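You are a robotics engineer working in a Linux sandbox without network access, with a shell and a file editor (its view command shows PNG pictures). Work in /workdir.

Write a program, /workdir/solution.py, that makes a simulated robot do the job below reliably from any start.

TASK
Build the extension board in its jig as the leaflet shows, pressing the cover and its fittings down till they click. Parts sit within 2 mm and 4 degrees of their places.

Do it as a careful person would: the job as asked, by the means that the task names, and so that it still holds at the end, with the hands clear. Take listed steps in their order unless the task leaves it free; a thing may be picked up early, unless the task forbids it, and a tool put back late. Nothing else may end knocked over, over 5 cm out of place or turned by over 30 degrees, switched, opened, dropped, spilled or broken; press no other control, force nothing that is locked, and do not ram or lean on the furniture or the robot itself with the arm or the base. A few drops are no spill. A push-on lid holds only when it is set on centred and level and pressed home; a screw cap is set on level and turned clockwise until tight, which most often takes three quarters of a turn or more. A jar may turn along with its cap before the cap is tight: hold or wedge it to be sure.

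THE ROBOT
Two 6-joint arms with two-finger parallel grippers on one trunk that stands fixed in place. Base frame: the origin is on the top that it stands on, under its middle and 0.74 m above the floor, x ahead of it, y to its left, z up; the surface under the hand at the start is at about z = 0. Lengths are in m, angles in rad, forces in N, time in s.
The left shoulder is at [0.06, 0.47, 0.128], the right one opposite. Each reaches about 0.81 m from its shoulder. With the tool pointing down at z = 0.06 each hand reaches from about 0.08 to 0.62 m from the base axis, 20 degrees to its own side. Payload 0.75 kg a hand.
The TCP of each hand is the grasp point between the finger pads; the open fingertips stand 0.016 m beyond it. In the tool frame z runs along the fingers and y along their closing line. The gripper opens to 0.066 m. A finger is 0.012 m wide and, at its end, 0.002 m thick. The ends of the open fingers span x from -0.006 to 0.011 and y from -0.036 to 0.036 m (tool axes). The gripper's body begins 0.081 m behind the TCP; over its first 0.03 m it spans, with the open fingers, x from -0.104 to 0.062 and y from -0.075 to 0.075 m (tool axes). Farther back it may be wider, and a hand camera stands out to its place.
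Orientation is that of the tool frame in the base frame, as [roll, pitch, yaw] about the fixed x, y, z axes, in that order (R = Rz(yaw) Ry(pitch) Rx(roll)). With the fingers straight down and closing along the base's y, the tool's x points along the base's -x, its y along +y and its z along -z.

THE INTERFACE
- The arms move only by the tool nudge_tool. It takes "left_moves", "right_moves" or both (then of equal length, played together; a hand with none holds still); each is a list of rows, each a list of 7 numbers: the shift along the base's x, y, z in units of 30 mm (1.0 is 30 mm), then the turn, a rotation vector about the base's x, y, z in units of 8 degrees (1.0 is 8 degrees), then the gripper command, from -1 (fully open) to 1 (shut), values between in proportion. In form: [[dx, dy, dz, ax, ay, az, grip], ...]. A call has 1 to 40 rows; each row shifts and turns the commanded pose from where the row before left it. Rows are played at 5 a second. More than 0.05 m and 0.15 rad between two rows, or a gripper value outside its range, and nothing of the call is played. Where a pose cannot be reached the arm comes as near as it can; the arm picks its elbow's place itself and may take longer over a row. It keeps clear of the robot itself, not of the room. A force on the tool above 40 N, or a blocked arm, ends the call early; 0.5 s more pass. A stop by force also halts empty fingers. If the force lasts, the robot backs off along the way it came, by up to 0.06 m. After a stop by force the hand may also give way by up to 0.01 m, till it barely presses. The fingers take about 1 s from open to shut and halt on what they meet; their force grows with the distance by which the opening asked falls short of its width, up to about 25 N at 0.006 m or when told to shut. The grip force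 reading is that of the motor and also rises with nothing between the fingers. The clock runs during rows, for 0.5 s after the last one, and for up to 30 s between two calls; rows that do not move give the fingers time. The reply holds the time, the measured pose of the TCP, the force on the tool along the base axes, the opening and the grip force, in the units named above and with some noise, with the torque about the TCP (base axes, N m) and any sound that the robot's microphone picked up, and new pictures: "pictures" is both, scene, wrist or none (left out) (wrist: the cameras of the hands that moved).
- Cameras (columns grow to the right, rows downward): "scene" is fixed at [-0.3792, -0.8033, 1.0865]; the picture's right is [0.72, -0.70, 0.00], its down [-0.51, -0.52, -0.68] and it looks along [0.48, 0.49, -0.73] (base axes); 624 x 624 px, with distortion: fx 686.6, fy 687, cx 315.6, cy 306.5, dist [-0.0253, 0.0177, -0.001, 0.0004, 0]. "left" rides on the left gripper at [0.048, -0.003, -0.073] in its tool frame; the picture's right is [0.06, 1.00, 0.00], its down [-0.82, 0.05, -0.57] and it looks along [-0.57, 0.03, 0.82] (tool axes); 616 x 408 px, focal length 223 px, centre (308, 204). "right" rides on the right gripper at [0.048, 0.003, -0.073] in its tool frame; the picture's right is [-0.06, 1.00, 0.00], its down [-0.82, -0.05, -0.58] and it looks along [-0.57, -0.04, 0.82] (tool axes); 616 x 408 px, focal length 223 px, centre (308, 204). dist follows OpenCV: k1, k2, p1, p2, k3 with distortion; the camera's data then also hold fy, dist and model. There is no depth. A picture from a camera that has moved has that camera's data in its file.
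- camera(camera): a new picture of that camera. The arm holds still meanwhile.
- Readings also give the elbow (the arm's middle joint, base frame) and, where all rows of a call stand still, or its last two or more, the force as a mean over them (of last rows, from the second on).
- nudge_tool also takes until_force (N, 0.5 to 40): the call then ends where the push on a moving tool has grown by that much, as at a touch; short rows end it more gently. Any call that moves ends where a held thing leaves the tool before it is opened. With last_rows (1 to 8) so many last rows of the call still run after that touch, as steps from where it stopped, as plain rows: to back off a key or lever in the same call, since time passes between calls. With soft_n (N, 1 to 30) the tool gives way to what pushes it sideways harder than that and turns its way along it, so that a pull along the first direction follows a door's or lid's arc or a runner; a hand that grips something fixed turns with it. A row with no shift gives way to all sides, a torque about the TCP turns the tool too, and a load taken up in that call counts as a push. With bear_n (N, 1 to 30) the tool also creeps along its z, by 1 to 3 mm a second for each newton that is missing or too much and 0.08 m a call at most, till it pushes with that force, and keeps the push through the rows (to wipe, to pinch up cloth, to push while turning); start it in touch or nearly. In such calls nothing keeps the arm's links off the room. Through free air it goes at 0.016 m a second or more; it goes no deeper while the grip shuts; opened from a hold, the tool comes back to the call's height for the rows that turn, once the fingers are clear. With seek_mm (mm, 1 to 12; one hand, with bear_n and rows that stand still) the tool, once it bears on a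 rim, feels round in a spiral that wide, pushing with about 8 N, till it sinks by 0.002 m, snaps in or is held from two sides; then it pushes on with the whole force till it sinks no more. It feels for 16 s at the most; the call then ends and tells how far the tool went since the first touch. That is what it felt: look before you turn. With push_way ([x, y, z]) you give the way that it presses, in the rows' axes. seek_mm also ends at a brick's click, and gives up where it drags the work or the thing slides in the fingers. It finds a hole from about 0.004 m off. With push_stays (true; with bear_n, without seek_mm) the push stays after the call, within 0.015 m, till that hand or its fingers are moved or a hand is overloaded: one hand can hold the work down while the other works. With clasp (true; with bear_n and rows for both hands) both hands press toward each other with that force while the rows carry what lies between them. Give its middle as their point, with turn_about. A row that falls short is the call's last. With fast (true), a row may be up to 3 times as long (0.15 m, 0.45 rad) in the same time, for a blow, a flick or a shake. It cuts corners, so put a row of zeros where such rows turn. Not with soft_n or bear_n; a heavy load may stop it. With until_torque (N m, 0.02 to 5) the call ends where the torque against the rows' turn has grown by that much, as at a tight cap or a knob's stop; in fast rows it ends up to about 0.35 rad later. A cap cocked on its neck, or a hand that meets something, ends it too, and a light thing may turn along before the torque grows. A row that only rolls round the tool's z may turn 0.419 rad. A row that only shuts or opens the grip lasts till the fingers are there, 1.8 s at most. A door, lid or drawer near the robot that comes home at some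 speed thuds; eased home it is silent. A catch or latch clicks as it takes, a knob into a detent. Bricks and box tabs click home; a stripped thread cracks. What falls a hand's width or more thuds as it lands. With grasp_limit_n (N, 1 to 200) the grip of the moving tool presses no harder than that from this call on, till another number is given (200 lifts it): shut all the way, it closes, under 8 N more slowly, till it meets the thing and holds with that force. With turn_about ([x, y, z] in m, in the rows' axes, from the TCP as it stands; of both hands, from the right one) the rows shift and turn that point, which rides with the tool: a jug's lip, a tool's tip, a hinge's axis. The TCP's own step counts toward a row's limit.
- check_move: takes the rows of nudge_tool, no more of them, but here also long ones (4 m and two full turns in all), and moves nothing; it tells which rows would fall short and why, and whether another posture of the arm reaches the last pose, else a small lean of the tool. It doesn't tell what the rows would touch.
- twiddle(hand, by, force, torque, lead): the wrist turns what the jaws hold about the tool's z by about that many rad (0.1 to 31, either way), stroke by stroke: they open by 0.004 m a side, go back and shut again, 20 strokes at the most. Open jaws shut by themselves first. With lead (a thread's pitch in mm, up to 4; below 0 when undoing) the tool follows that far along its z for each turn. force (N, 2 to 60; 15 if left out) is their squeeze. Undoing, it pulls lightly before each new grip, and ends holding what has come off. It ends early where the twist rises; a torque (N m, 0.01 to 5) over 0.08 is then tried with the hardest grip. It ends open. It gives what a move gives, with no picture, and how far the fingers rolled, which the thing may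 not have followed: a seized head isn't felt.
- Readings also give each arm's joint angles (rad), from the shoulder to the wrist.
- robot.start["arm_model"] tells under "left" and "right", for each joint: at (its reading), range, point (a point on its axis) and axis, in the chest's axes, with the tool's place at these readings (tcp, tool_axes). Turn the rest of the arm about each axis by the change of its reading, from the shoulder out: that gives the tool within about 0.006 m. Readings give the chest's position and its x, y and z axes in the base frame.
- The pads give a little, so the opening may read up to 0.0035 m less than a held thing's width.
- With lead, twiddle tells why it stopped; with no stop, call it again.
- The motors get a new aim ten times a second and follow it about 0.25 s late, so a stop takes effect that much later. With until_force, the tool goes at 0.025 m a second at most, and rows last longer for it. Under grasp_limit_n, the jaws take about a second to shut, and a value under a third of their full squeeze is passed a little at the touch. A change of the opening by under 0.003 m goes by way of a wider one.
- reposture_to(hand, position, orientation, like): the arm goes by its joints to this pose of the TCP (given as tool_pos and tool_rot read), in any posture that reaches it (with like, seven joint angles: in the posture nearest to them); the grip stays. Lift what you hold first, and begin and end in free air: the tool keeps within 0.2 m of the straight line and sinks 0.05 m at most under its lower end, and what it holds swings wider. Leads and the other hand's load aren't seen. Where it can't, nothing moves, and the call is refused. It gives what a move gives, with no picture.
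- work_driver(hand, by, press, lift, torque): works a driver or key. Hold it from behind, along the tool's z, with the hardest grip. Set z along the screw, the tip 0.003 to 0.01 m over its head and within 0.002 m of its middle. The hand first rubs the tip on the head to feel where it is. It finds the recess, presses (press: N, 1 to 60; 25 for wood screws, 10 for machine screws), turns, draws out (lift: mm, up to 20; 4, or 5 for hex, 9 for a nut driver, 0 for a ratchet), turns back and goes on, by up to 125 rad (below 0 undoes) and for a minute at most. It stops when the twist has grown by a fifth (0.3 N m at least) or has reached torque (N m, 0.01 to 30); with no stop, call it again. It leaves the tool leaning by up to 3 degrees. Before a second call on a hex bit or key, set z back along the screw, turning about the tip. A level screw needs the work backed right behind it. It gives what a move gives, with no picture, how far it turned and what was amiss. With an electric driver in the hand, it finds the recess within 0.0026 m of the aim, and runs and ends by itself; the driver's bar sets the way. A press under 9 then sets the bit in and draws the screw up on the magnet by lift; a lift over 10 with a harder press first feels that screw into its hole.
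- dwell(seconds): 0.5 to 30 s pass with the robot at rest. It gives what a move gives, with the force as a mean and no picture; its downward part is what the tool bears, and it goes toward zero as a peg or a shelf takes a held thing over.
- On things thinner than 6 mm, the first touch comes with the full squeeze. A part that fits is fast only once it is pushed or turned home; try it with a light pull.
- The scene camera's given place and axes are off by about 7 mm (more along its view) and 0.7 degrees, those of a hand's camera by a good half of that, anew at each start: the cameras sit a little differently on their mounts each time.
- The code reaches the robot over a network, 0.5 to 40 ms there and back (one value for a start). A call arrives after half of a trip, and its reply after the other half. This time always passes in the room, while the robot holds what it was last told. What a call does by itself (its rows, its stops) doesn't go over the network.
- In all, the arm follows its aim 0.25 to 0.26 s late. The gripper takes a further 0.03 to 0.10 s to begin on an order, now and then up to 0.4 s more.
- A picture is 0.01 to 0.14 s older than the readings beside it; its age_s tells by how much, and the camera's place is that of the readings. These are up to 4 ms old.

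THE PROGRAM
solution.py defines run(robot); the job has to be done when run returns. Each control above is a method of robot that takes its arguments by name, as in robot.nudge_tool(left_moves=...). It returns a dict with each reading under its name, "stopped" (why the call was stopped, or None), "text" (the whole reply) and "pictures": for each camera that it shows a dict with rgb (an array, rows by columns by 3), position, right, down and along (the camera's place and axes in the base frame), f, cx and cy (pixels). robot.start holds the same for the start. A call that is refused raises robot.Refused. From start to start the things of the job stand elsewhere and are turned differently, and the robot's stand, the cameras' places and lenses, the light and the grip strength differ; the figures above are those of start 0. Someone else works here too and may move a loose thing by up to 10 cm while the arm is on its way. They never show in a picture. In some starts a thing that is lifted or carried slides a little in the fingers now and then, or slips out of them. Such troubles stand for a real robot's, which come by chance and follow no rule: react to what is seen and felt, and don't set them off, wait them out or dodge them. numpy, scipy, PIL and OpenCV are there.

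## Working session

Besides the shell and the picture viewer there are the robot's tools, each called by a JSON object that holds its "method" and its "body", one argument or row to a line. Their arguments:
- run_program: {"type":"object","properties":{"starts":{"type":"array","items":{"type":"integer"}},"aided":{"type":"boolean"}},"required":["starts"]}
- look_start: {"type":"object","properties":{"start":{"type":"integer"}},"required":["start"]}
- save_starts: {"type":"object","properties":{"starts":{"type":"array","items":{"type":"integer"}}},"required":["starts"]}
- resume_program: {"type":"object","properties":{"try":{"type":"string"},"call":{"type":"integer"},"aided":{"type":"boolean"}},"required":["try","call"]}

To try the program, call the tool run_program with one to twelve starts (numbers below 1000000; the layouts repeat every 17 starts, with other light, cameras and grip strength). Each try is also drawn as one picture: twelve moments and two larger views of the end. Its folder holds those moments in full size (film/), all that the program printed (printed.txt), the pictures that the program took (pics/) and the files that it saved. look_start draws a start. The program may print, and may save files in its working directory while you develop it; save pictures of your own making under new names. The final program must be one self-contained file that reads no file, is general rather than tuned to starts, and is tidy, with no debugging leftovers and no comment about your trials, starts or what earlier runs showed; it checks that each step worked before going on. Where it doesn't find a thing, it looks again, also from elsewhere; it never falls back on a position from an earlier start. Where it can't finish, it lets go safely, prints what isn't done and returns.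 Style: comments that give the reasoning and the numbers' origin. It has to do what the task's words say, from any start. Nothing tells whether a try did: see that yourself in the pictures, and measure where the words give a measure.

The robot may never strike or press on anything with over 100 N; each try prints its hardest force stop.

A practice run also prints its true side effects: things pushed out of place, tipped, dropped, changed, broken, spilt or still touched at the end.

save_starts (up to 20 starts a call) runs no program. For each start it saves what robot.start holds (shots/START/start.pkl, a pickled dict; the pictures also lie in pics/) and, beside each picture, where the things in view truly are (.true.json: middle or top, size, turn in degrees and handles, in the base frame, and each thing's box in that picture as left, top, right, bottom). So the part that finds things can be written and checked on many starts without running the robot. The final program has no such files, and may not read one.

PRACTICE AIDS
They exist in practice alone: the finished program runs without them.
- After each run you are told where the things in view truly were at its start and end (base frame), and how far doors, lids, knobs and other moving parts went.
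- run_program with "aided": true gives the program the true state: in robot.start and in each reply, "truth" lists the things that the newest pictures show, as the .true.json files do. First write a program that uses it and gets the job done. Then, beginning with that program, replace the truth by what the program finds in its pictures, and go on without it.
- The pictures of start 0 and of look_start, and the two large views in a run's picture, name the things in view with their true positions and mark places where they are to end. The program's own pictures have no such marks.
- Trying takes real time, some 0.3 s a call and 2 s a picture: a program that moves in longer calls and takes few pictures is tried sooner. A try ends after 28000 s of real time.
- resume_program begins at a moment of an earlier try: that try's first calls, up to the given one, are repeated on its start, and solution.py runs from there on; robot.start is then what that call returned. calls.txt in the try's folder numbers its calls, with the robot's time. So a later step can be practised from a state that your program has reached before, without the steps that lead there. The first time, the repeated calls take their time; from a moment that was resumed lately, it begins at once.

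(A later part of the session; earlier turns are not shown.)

{"method": "run_program", "body": {
  "starts": [100,101,102,103,104,105]
}}

```text
start 100: the program ran to its end; ended at 950 s after 382 calls; force stops 0; side effects: none; picture: runs/032_start100/film.png
truly, at the start (base frame, m): white lower shell middle [0.154, 0.092, 0.011], turned 79.0 degrees; red contact strip middle [0.28, -0.325, 0.017], turned -90.0 degrees; green contact strip middle [0.137, -0.314, 0.012], turned -136.0 degrees; black contact strip middle [0.412, -0.52, 0.012], turned -156.0 degrees; terminal block middle [0.409, 0.161, 0.01], turned 70.0 degrees; blue cover middle [0.378, -0.008, 0.014], turned -80.0 degrees; socket insert middle [0.379, -0.259, 0.01], turned -89.0 degrees; socket insert middle [0.455, -0.338, 0.01], turned -148.0 degrees; socket insert middle [0.282, -0.474, 0.01], turned 109.0 degrees; socket insert middle [0.547, -0.379, 0.01], turned -2.0 degrees; switch module middle [0.323, 0.488, 0.011], turned -160.0 degrees; fuse holder middle [0.349, 0.153, 0.011], turned -163.0 degrees; pilot lens middle [0.075, 0.316, 0.01], turned -32.0 degrees; strip stand middle [0.28, -0.325, 0.006], turned -90.0 degrees; leaflet middle [0.557, -0.03, 0.133], turned -87.0 degrees; small parts stand middle [0.355, 0.345, 0.007], turned -90.0 degrees
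truly, at the end (base frame, m): white lower shell middle [0.25, -0.023, 0.021], turned -90.0 degrees; blue cover middle [0.25, -0.024, 0.036], turned -90.0 degrees; socket insert middle [0.251, -0.123, 0.049], turned -90.0 degrees; socket insert middle [0.251, -0.077, 0.049], turned -90.0 degrees; socket insert middle [0.25, -0.031, 0.049], turned -90.0 degrees; socket insert middle [0.25, 0.015, 0.049], turned -90.0 degrees; switch module middle [0.25, 0.054, 0.051], turned -90.0 degrees; fuse holder middle [0.236, 0.084, 0.052], turned 162.0 degrees; pilot lens middle [0.263, 0.085, 0.051], turned 116.0 degrees; small parts stand middle [0.355, 0.345, 0.007], turned -90.0 degrees; strip stand middle [0.277, -0.325, 0.006], turned -90.0 degrees

start 101: the program ran to its end; ended at 931 s after 383 calls; force stops 0; side effects: none; picture: runs/032_start101/film.png
truly, at the start (base frame, m): white lower shell middle [0.338, 0.358, 0.011], turned -91.0 degrees; red contact strip middle [0.339, -0.282, 0.017], turned -72.0 degrees; green contact strip middle [0.37, -0.271, 0.017], turned -72.0 degrees; black contact strip middle [0.308, -0.292, 0.017], turned -72.0 degrees; terminal block middle [0.592, 0.355, 0.01], turned 106.0 degrees; blue cover middle [0.446, 0.001, 0.014], turned -92.0 degrees; socket insert middle [0.145, -0.107, 0.01], turned -130.0 degrees; socket insert middle [0.553, -0.195, 0.01], turned -11.0 degrees; socket insert middle [0.606, -0.401, 0.01], turned 34.0 degrees; socket insert middle [0.284, -0.452, 0.01], turned 39.0 degrees; switch module middle [0.456, 0.347, 0.011], turned 27.0 degrees; fuse holder middle [0.384, 0.192, 0.011], turned 7.0 degrees; pilot lens middle [0.148, 0.242, 0.01], turned 136.0 degrees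; strip stand middle [0.339, -0.282, 0.006], turned -72.0 degrees; leaflet middle [0.605, 0.097, 0.133], turned -89.0 degrees; small parts stand middle [0.405, 0.395, 0.007], turned -90.0 degrees
truly, at the end (base frame, m): white lower shell middle [0.3, 0.027, 0.021], turned -90.0 degrees; blue cover middle [0.3, 0.025, 0.036], turned -90.0 degrees; socket insert middle [0.3, -0.074, 0.049], turned -90.0 degrees; socket insert middle [0.3, 0.064, 0.049], turned -90.0 degrees; socket insert middle [0.3, 0.018, 0.049], turned -90.0 degrees; socket insert middle [0.3, -0.028, 0.049], turned -90.0 degrees; switch module middle [0.301, 0.104, 0.05], turned -90.0 degrees; fuse holder middle [0.287, 0.134, 0.052], turned -42.0 degrees; pilot lens middle [0.314, 0.134, 0.051], turned -89.0 degrees; small parts stand middle [0.405, 0.395, 0.007], turned -90.0 degrees; strip stand middle [0.335, -0.283, 0.006], turned -72.0 degrees

start 102: the program ran to its end; ended at 817 s after 330 calls; force stops 0; side effects: none; picture: runs/032_start102/film.png
truly, at the start (base frame, m): white lower shell middle [0.281, 0.282, 0.011], turned -90.0 degrees; red contact strip middle [0.29, -0.361, 0.017], turned -87.0 degrees; green contact strip middle [0.322, -0.359, 0.017], turned -87.0 degrees; black contact strip middle [0.214, -0.405, 0.012], turned -87.0 degrees; terminal block middle [0.113, 0.043, 0.01], turned 57.0 degrees; blue cover middle [0.371, -0.031, 0.014], turned 99.0 degrees; socket insert middle [0.413, -0.527, 0.01], turned 1.0 degrees; socket insert middle [0.033, -0.188, 0.01], turned 9.0 degrees; socket insert middle [0.436, -0.344, 0.01], turned -104.0 degrees; socket insert middle [0.568, -0.358, 0.01], turned -127.0 degrees; fuse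 holder middle [0.408, 0.237, 0.011], turned 43.0 degrees; pilot lens middle [0.401, 0.491, 0.01], turned -99.0 degrees; leaflet middle [0.565, -0.043, 0.133], turned -90.0 degrees; strip stand middle [0.29, -0.361, 0.006], turned -87.0 degrees; small parts stand middle [0.355, 0.345, 0.007], turned -90.0 degrees
truly, at the end (base frame, m): white lower shell middle [0.25, -0.024, 0.021], turned -90.0 degrees; blue cover middle [0.25, -0.025, 0.036], turned -90.0 degrees; socket insert middle [0.25, -0.032, 0.049], turned -90.0 degrees; socket insert middle [0.251, -0.078, 0.049], turned -90.0 degrees; socket insert middle [0.251, -0.124, 0.049], turned -90.0 degrees; socket insert middle [0.25, 0.014, 0.049], turned -90.0 degrees; switch module middle [0.251, 0.054, 0.051], turned -90.0 degrees; fuse holder middle [0.237, 0.084, 0.052], turned 98.0 degrees; pilot lens middle [0.264, 0.084, 0.051], turned -54.0 degrees; strip stand middle [0.286, -0.362, 0.006], turned -87.0 degrees; small parts stand middle [0.355, 0.345, 0.007], turned -90.0 degrees; white tray middle [0.185, 0.87, 0.013], turned -90.0 degrees

start 103: the program ran to its end; ended at 765 s after 318 calls; force stops 0; side effects: none; picture: runs/032_start103/film.png
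truly, at the start (base frame, m): white lower shell middle [0.228, 0.229, 0.011], turned -116.0 degrees; red contact strip middle [0.316, -0.316, 0.017], turned -89.0 degrees; green contact strip middle [0.393, -0.354, 0.012], turned 93.0 degrees; black contact strip middle [0.497, -0.498, 0.012], turned 150.0 degrees; terminal block middle [0.292, 0.477, 0.01], turned 24.0 degrees; blue cover middle [0.392, -0.065, 0.014], turned -92.0 degrees; socket insert middle [0.131, -0.222, 0.01], turned -117.0 degrees; socket insert middle [0.451, -0.305, 0.01], turned -19.0 degrees; socket insert middle [0.565, -0.265, 0.01], turned 15.0 degrees; socket insert middle [0.517, -0.398, 0.01], turned -16.0 degrees; switch module middle [0.484, 0.473, 0.011], turned -37.0 degrees; fuse holder middle [0.361, 0.17, 0.011], turned 16.0 degrees; pilot lens middle [0.484, 0.428, 0.01], turned -2.0 degrees; strip stand middle [0.316, -0.316, 0.006], turned -89.0 degrees; leaflet middle [0.569, 0.009, 0.133], turned -92.0 degrees; small parts stand middle [0.405, 0.345, 0.007], turned -90.0 degrees
truly, at the end (base frame, m): white lower shell middle [0.3, -0.023, 0.021], turned -90.0 degrees; blue cover middle [0.3, -0.024, 0.036], turned -90.0 degrees; socket insert middle [0.3, -0.123, 0.049], turned -90.0 degrees; socket insert middle [0.3, -0.077, 0.049], turned -90.0 degrees; socket insert middle [0.3, 0.015, 0.049], turned -90.0 degrees; socket insert middle [0.3, -0.031, 0.049], turned -90.0 degrees; switch module middle [0.301, 0.055, 0.05], turned -90.0 degrees; fuse holder middle [0.287, 0.085, 0.052], turned 95.0 degrees; pilot lens middle [0.314, 0.085, 0.051], turned -41.0 degrees; strip stand middle [0.315, -0.316, 0.006], turned -89.0 degrees; small parts stand middle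 [0.405, 0.345, 0.007], turned -90.0 degrees; white tray middle [0.235, 0.87, 0.013], turned -90.0 degrees

start 104: the program ran to its end; ended at 868 s after 357 calls; force stops 0; side effects: none; picture: runs/032_start104/film.png
truly, at the start (base frame, m): white lower shell middle [0.222, 0.299, 0.011], turned -101.0 degrees; red contact strip middle [0.371, -0.49, 0.012], turned -21.0 degrees; green contact strip middle [0.363, -0.275, 0.017], turned -90.0 degrees; black contact strip middle [0.085, -0.266, 0.012], turned 75.0 degrees; terminal block middle [0.201, 0.082, 0.01], turned 115.0 degrees; blue cover middle [0.435, -0.025, 0.014], turned -96.0 degrees; socket insert middle [0.094, -0.072, 0.01], turned 169.0 degrees; socket insert middle [0.425, -0.224, 0.01], turned 89.0 degrees; socket insert middle [0.61, -0.306, 0.01], turned 98.0 degrees; socket insert middle [0.555, -0.24, 0.01], turned -107.0 degrees; switch module middle [0.512, 0.389, 0.011], turned 26.0 degrees; fuse holder middle [0.365, 0.176, 0.011], turned 136.0 degrees; pilot lens middle [0.343, 0.264, 0.01], turned 51.0 degrees; strip stand middle [0.33, -0.275, 0.006], turned -90.0 degrees; small parts stand middle [0.405, 0.395, 0.007], turned -90.0 degrees; leaflet middle [0.617, 0.042, 0.133], turned -89.0 degrees
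truly, at the end (base frame, m): white lower shell middle [0.3, 0.027, 0.021], turned -90.0 degrees; blue cover middle [0.3, 0.025, 0.036], turned -90.0 degrees; socket insert middle [0.3, 0.018, 0.049], turned -90.0 degrees; socket insert middle [0.3, -0.074, 0.049], turned -90.0 degrees; socket insert middle [0.3, 0.064, 0.049], turned -90.0 degrees; socket insert middle [0.3, -0.028, 0.049], turned -90.0 degrees; switch module middle [0.301, 0.104, 0.05], turned -90.0 degrees; fuse holder middle [0.287, 0.134, 0.052], turned -79.0 degrees; pilot lens middle [0.314, 0.134, 0.051], turned 157.0 degrees; small parts stand middle [0.405, 0.395, 0.007], turned -90.0 degrees; strip stand middle [0.329, -0.275, 0.006], turned -90.0 degrees

start 105: the program ran to its end; ended at 960 s after 382 calls; force stops 0; side effects: none; picture: runs/032_start105/film.png
truly, at the start (base frame, m): white lower shell middle [0.333, 0.354, 0.011], turned -88.0 degrees; red contact strip middle [0.33, -0.275, 0.017], turned -90.0 degrees; green contact strip middle [0.363, -0.275, 0.017], turned -90.0 degrees; black contact strip middle [0.129, -0.244, 0.012], turned 106.0 degrees; terminal block middle [0.127, 0.169, 0.01], turned 163.0 degrees; blue cover middle [0.411, -0.019, 0.014], turned 96.0 degrees; socket insert middle [0.588, -0.245, 0.01], turned -81.0 degrees; socket insert middle [0.323, -0.439, 0.01], turned 41.0 degrees; socket insert middle [0.361, -0.522, 0.01], turned 166.0 degrees; socket insert middle [0.583, -0.335, 0.01], turned 47.0 degrees; switch module middle [0.401, 0.23, 0.011], turned 166.0 degrees; fuse holder middle [0.173, 0.264, 0.011], turned -30.0 degrees; pilot lens middle [0.408, 0.328, 0.01], turned 3.0 degrees; strip stand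 middle [0.33, -0.275, 0.006], turned -90.0 degrees; leaflet middle [0.621, 0.138, 0.133], turned -90.0 degrees; small parts stand middle [0.405, 0.395, 0.007], turned -90.0 degrees
truly, at the end (base frame, m): white lower shell middle [0.3, 0.027, 0.021], turned -90.0 degrees; blue cover middle [0.3, 0.025, 0.036], turned -90.0 degrees; socket insert middle [0.3, 0.064, 0.049], turned -90.0 degrees; socket insert middle [0.3, -0.028, 0.049], turned -90.0 degrees; socket insert middle [0.3, -0.074, 0.049], turned -90.0 degrees; socket insert middle [0.3, 0.018, 0.049], turned -90.0 degrees; switch module middle [0.3, 0.104, 0.05], turned -90.0 degrees; fuse holder middle [0.287, 0.135, 0.052], turned 8.0 degrees; pilot lens middle [0.314, 0.134, 0.051], turned 159.0 degrees; small parts stand middle [0.405, 0.395, 0.007], turned -90.0 degrees; strip stand middle [0.326, -0.276, 0.006], turned -90.0 degrees
```

View /workdir/runs/032_start100/film.png

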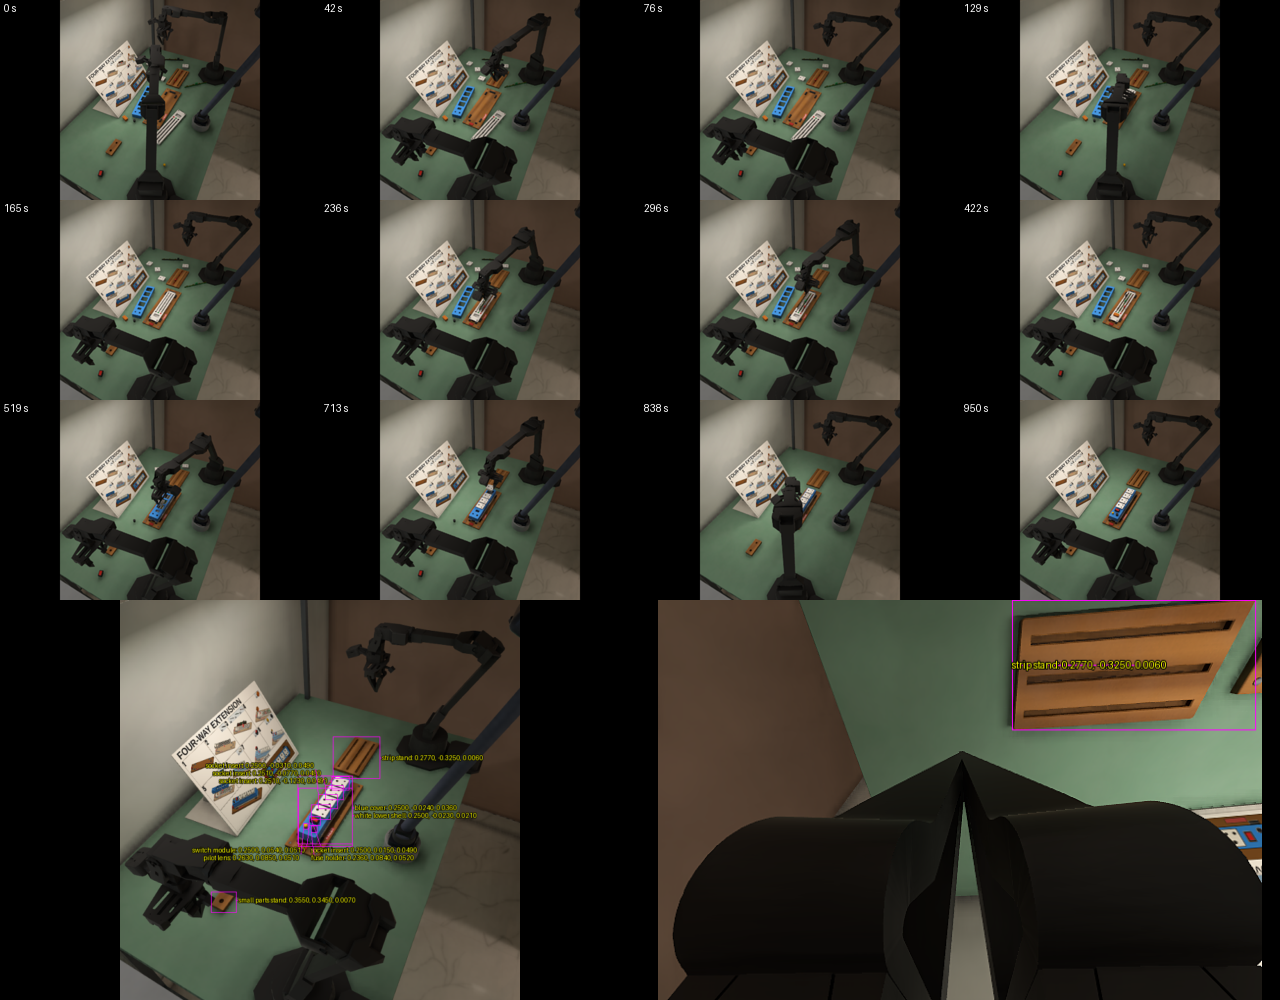

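```bash
cd /workdir && ls runs/032_start100 runs/032_start100/film; ls runs/032_start100/pics | head -5; ls runs/032_start100/pics | wc -l; cat runs/032_start10*/printed.txt; head -20 runs/032_start100/calls.txt | cut -c1-200; cat src/c_models.py; df -h /workdir | tail -1
```

```text
runs/032_start100:
calls.txt
film
film.png
pics
printed.txt
solution.py

runs/032_start100/film:
00_0s.png
01_42s.png
02_76s.png
03_129s.png
04_165s.png
05_236s.png
06_296s.png
07_422s.png
08_519s.png
09_713s.png
10_838s.png
11_950s.png
000_left.json
000_left.png
000_right.json
000_right.png
000_scene.json
204
1 3.7 s nudge_tool
2 5.3 s nudge_tool
3 9.1 s nudge_tool
4 10.7 s nudge_tool
5 16.8 s nudge_tool
6 19.3 s nudge_tool
7 23.9 s nudge_tool
8 27.7 s nudge_tool
9 33.6 s nudge_tool
10 37.7 s nudge_tool
11 41.8 s nudge_tool
12 46.3 s nudge_tool
13 51.0 s nudge_tool
14 55.0 s nudge_tool
15 58.3 s nudge_tool
16 62.1 s nudge_tool
17 68.6 s nudge_tool
18 75.9 s nudge_tool
19 79.9 s nudge_tool
20 84.6 s nudge_tool
from b_mesh import *
#<
# ---------------------------------------------------------------------------------------------
# The things of the job. Each frame lies in the middle of the foot. On the board, x runs from the
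# inlet to the far end and y away from the robot, as in the leaflet's view from above. Sizes are
# the parts' own, in mm. Colours are those of level faces beside a table that looks like TABLE.
# ---------------------------------------------------------------------------------------------

TABLE, WOOD, DARK = np.array([110, 140, 110]), np.array([160, 105, 52]), np.array([50, 48, 46])
WHITE, BLUE, RED = np.array([250, 248, 232]), np.array([84, 168, 235]), np.array([205, 52, 42])
GREEN, BRASS, STEEL = np.array([55, 150, 75]), np.array([110, 85, 22]), np.array([215, 225, 205])
ORANGE, YELLOW = np.array([245, 133, 45]), np.array([230, 185, 37])

JIG_TOP, SHELL_TOP, COVER_TOP = 10, 22, 50   # heights over the table once assembled
RECESS, SLOT = 8, 7                          # depth of the shell's channels and of the stand's slots
CHANNELS = {"red": -16, "green": 0, "black": 16}
WINDOWS = (-39, 7, 53, 99)
STRIP_COLOURS = {"red": RED, "green": GREEN, "black": DARK}
TABS = {"red": -46, "green": 0, "black": 46}
LEAFLET_LEAN = 30 * DEG


def jig_mesh():
    m, top = Mesh(), JIG_TOP
    label = m.mark(oblong(50, 12, top, -70, -44.2), RED)
    m.solid([oblong(329, 109.6, z, radius=2.6) for z in (0, top)], WOOD, [label])
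    m.box(14, 24, top, top + 5.5, RED, -155.3)
    stop = ((top, 0), (top + 4, 0), (top + 8, 3))  # height, and set-back of the chamfered inner side
    for x, side in itertools.product((-108, 108), (-1, 1)):
        m.solid([oblong(24, 10 - c, z, x, side * (34.7 + c / 2)) for z, c in stop], DARK)
    for end, y, width in ((1, 0, 40), (-1, -21, 12), (-1, 21, 12)):
        m.solid([oblong(10 - c, width, z, end * (136.7 + c / 2), y) for z, c in stop], DARK)
    return m.done()


def shell_mesh():
    m = Mesh()
    holes = [m.pit(oblong(19.8, 33.4, 12, -92), RECESS, 0.8 * WHITE, 0.7 * WHITE)]
    for name, y in CHANNELS.items():
        holes.append(m.pit(oblong(177.4, 6.4, 12, 30, y), RECESS, 0.8 * WHITE, 0.58 * WHITE))
        holes.append(m.mark(oblong(9, 9, 12, -67.1, y), STRIP_COLOURS[name]))
    m.solid([oblong(262, 58, z, radius=3.2) for z in (0, 12)], WHITE, holes)
    m.box(3, 21.6, 2, 12, DARK, -132.5)
    for x, y in itertools.product((-124.7, 124.7), (-22.1, 22.1)):
        m.solid([circle(r, z, x, y, 8) for r, z in ((2.8, 12), (2.8, 18.5), (1, 22))], WHITE)
    return m.done()


def cover_mesh():
    m = Mesh()
    holes = [oblong(35.2, 39.3, 28, x) for x in WINDOWS] + [oblong(15.2, 23.2, 28, -79)]
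    holes += [circle(4.5, 28, -109, 13.5), circle(5.5, 28, -109, -13.5)]
    m.solid([oblong(262, 58, z, radius=3.4) for z in (0, 28)], BLUE,
            [m.pit(hole, 4, 0.5 * BLUE) for hole in holes])
    m.pit(oblong(252, 50, 24), 23.9, 0.25 * BLUE, 0.45 * TABLE)
    return m.done()


def strip_mesh(name):
    m = Mesh()
    m.box(176, 5.4, 0, 8, 0.7 * STRIP_COLOURS[name])  # it lies in the shade of what it carries
    m.box(172, 3.7, 8, 10.4, 1.1 * BRASS)
    for x, y in itertools.product(WINDOWS, (-2, 2)):
        m.box(10, 0.8, 8, 14.5, 2 * BRASS, x - 30, y)
    m.box(15.4, 7.8, 8, 23, STRIP_COLOURS[name], TABS[name])
    return m.done()


def terminal_mesh():
    m = Mesh()
    screws = [m.mark(circle(2.75, 18.8, x, y, 10), 0.7 * BRASS) for x in (-4.5, 4.5) for y in (-10, 0, 10)]
    m.solid([oblong(18.3, 32.1, z) for z in (0, 18.8)], ORANGE, screws)
    return m.done()


def socket_mesh():
    m = Mesh(gloss=0.8)
    holes = [m.mark(circle(r, 18.9, x, y, 12), 0.7 * DARK)
             for r, x, y in ((3.9, 0, 11.2), (2.9, -9.5, -11), (2.9, 9.5, -11))]
    m.box(34, 38, 0, 11.5, 0.6 * WHITE)
    m.solid([oblong(39.8, 45.8, z, radius=2.5) for z in (11.5, 18.9)], WHITE, holes)
    return m.done()


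def switch_mesh():
    m = Mesh(gloss=0.25)
    m.box(14, 22, 0, 11, DARK)
    m.solid([oblong(18.6, 27.7, z, radius=1.2) for z in (11, 18)], DARK)
    rocker = oblong(12.2, 20.2, 20.3, 0, -0.4)
    rocker[:, 2] += 1.45 * np.sign(rocker[:, 1])
    m.solid([oblong(12.2, 20.2, 18, 0, -0.4), rocker], RED)
    return m.done()


def turned_mesh(stem, head, colour):
    m = Mesh(gloss=0.37)
    m.solid([circle(stem, z) for z in (0, head[0][1])], STEEL)
    m.solid([circle(r, z) for r, z in head], colour)
    m.done().sharp[:] = False  # with the glints on it, only its outline is to be trusted
    return m


def stand_mesh():
    m = Mesh()
    slots = [m.pit(oblong(181.4, 8.2, 12, 0, y), SLOT, 0.7 * WOOD, 0.3 * WOOD) for y in (-33, 0, 33)]
    m.solid([oblong(200, 100, z, radius=3) for z in (0, 12)], WOOD, slots)
    return m.done()


def block_mesh():
    m = Mesh()
    holes = [m.mark(circle(5, 14, x, 0, 12), 0.25 * WOOD) for x in (-22, 22)]
    m.solid([oblong(90, 40, z, radius=3) for z in (0, 14)], WOOD, holes)
    return m.done()


def leaflet_mesh():
    """The easel's face with its two large drawings. Its frame lies in the middle of the front edge."""
    m = Mesh()

    def leaning(outline):
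        return np.array([[x, y * np.sin(LEAFLET_LEAN), y * np.cos(LEAFLET_LEAN)] for x, y, *_ in outline])

    jigs = leaning(oblong(181, 62, 0, 102, 47)), leaning([(-175, 60), (-52, 13), (-20, 36), (-150, 86)])
    boards = leaning(oblong(146, 35, 0, 102, 47)), leaning([(-152, 60), (-56, 27), (-41, 41), (-142, 79)])
    for jig, board in zip(jigs, boards):
        m.face(jig, 0.75 * WOOD, [m.mark(board, 0.7 * BLUE)])
    m.face(leaning(oblong(420, 306, 0, 0, 153)), 0.85 * WHITE, jigs)
    return m.done()


def finger_mesh(side):
    """A finger's blade in the tool's frame, with the inner side of its tip at y = 0."""
    m, rings = Mesh(), []
    for z, front, back, inner, outer in ((-43, 20.4, -22.3, 5.9, 27.5), (15, 9.0, -0.9, -0.1, 1.7)):
        ring = np.array([[front, outer, z], [back, outer, z], [back, inner, z], [front, inner, z]])
        rings.append((ring * [1, side, 1])[::side])
    m.solid(rings, 0.6 * DARK)
    m.done().sharp[:] = False  # its dark faces cannot be told apart: only the outline is of use
    return m


FINGERS = {side: finger_mesh(side) for side in (1, -1)}
FINGERTIP = np.array([4.0, 0, 15.5])  # midway between the middles of both tips, in the tool's frame


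class Kind:
    """What is known about one sort of thing.

    grips: (turn of the closing line from the part's y, width there); grip_at: where the fingertips
    go; slide: how far along x the grip may be moved; turns: turns about z that leave it the same;
    depth: how far it goes into its place; clicks: whether it has to be pressed home.
    """

    def __init__(self, name, mesh, grips=(), grip_at=(0, 0, 0), slide=0, turns=1, depth=0, clicks=False):
        self.name, self.mesh, self.grips, self.grip_at = name, mesh, grips, np.array(grip_at, float)
        self.slide, self.turns, self.depth, self.clicks = slide, turns, depth, clicks
        self.body = [(mesh, np.eye(4))]
        self.top = mesh.high[2]
        self.radius = np.linalg.norm(np.maximum(mesh.high, -mesh.low)[:2])
        # Any higher than this over its place, it may be standing on the rim; a long one with one end.
        self.proud = depth - 4 if self.radius < 50 else depth / 2 - 0.5
        self.gauge = 35 < (mesh.high - mesh.low)[1] < 120  # broad and level, so of use for the calibration


QUARTER = np.pi / 2
ROUND = 12  # a round part is tried at this many turns
JIG, LEAFLET = Kind("jig", jig_mesh()), Kind("leaflet", leaflet_mesh())
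STAND, BLOCK = Kind("strip stand", stand_mesh(), turns=2), Kind("small parts stand", block_mesh(), turns=2)
# The fingertips stay 1 to 3 mm over whatever the part comes to rest in.
SHELL = Kind("shell", shell_mesh(), [(0, 58)], (0, 0, 3), slide=40, depth=8)
COVER = Kind("cover", cover_mesh(), [(0, 58)], (0, 0, 11), slide=40, depth=10, clicks=True)
STRIPS = {name: Kind(name + " strip", strip_mesh(name), [(0, 8)], (TABS[name], 0, 14.5),
                     turns=1 if TABS[name] else 2, depth=RECESS) for name in CHANNELS}
TERMINAL = Kind("terminal block", terminal_mesh(), [(0, 32), (QUARTER, 18)], (0, 0, 9.5),
                turns=2, depth=RECESS)
SOCKET = Kind("socket", socket_mesh(), [(0, 46), (QUARTER, 40)], (0, 0, 11), depth=11, clicks=True)
SWITCH = Kind("switch", switch_mesh(), [(0, 28), (QUARTER, 19)], (0, 0, 11), depth=11, clicks=True)
LENS = Kind("pilot lens", turned_mesh(3.6, ((5.9, 9), (5.9, 18), (3.6, 20.7)), YELLOW),
            [(k * np.pi / 6, 12) for k in range(6)], (0, 0, 9), turns=ROUND, depth=9, clicks=True)
FUSE = Kind("fuse holder", turned_mesh(4.4, ((6.9, 9), (6.9, 20.8)), DARK),
            [(k * np.pi / 6, 14) for k in range(6)], (0, 0, 9), turns=ROUND, depth=9, clicks=True)

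# The leaflet's steps in their order: each part with its place in the jig's frame.
STEPS = ([(SHELL, flat(0, 0, JIG_TOP))]
         + [(STRIPS[name], flat(30, y, SHELL_TOP - RECESS)) for name, y in CHANNELS.items()]
         + [(TERMINAL, flat(-92, 0, SHELL_TOP - RECESS)), (COVER, flat(0, 0, SHELL_TOP))]
         + [(kind, flat(x, y, COVER_TOP - kind.depth)) for kind, x, y in
            [(SOCKET, x, 0) for x in WINDOWS] + [(SWITCH, -79, 0), (LENS, -109, 13.5), (FUSE, -109, -13.5)]])
# Large things are sought first, so that no piece of them is taken for a small one.
SOUGHT = (LEAFLET, JIG, STAND, COVER, SHELL, BLOCK, SOCKET, TERMINAL, *STRIPS.values(), SWITCH, LENS, FUSE)
RACKS = {LENS: BLOCK, FUSE: BLOCK, **{strip: STAND for strip in STRIPS.values()}}
COUNTS = {kind: len(WINDOWS) if kind is SOCKET else 1 for kind in SOUGHT}
/dev/vda        252G  9.2G   73G  12% /
```

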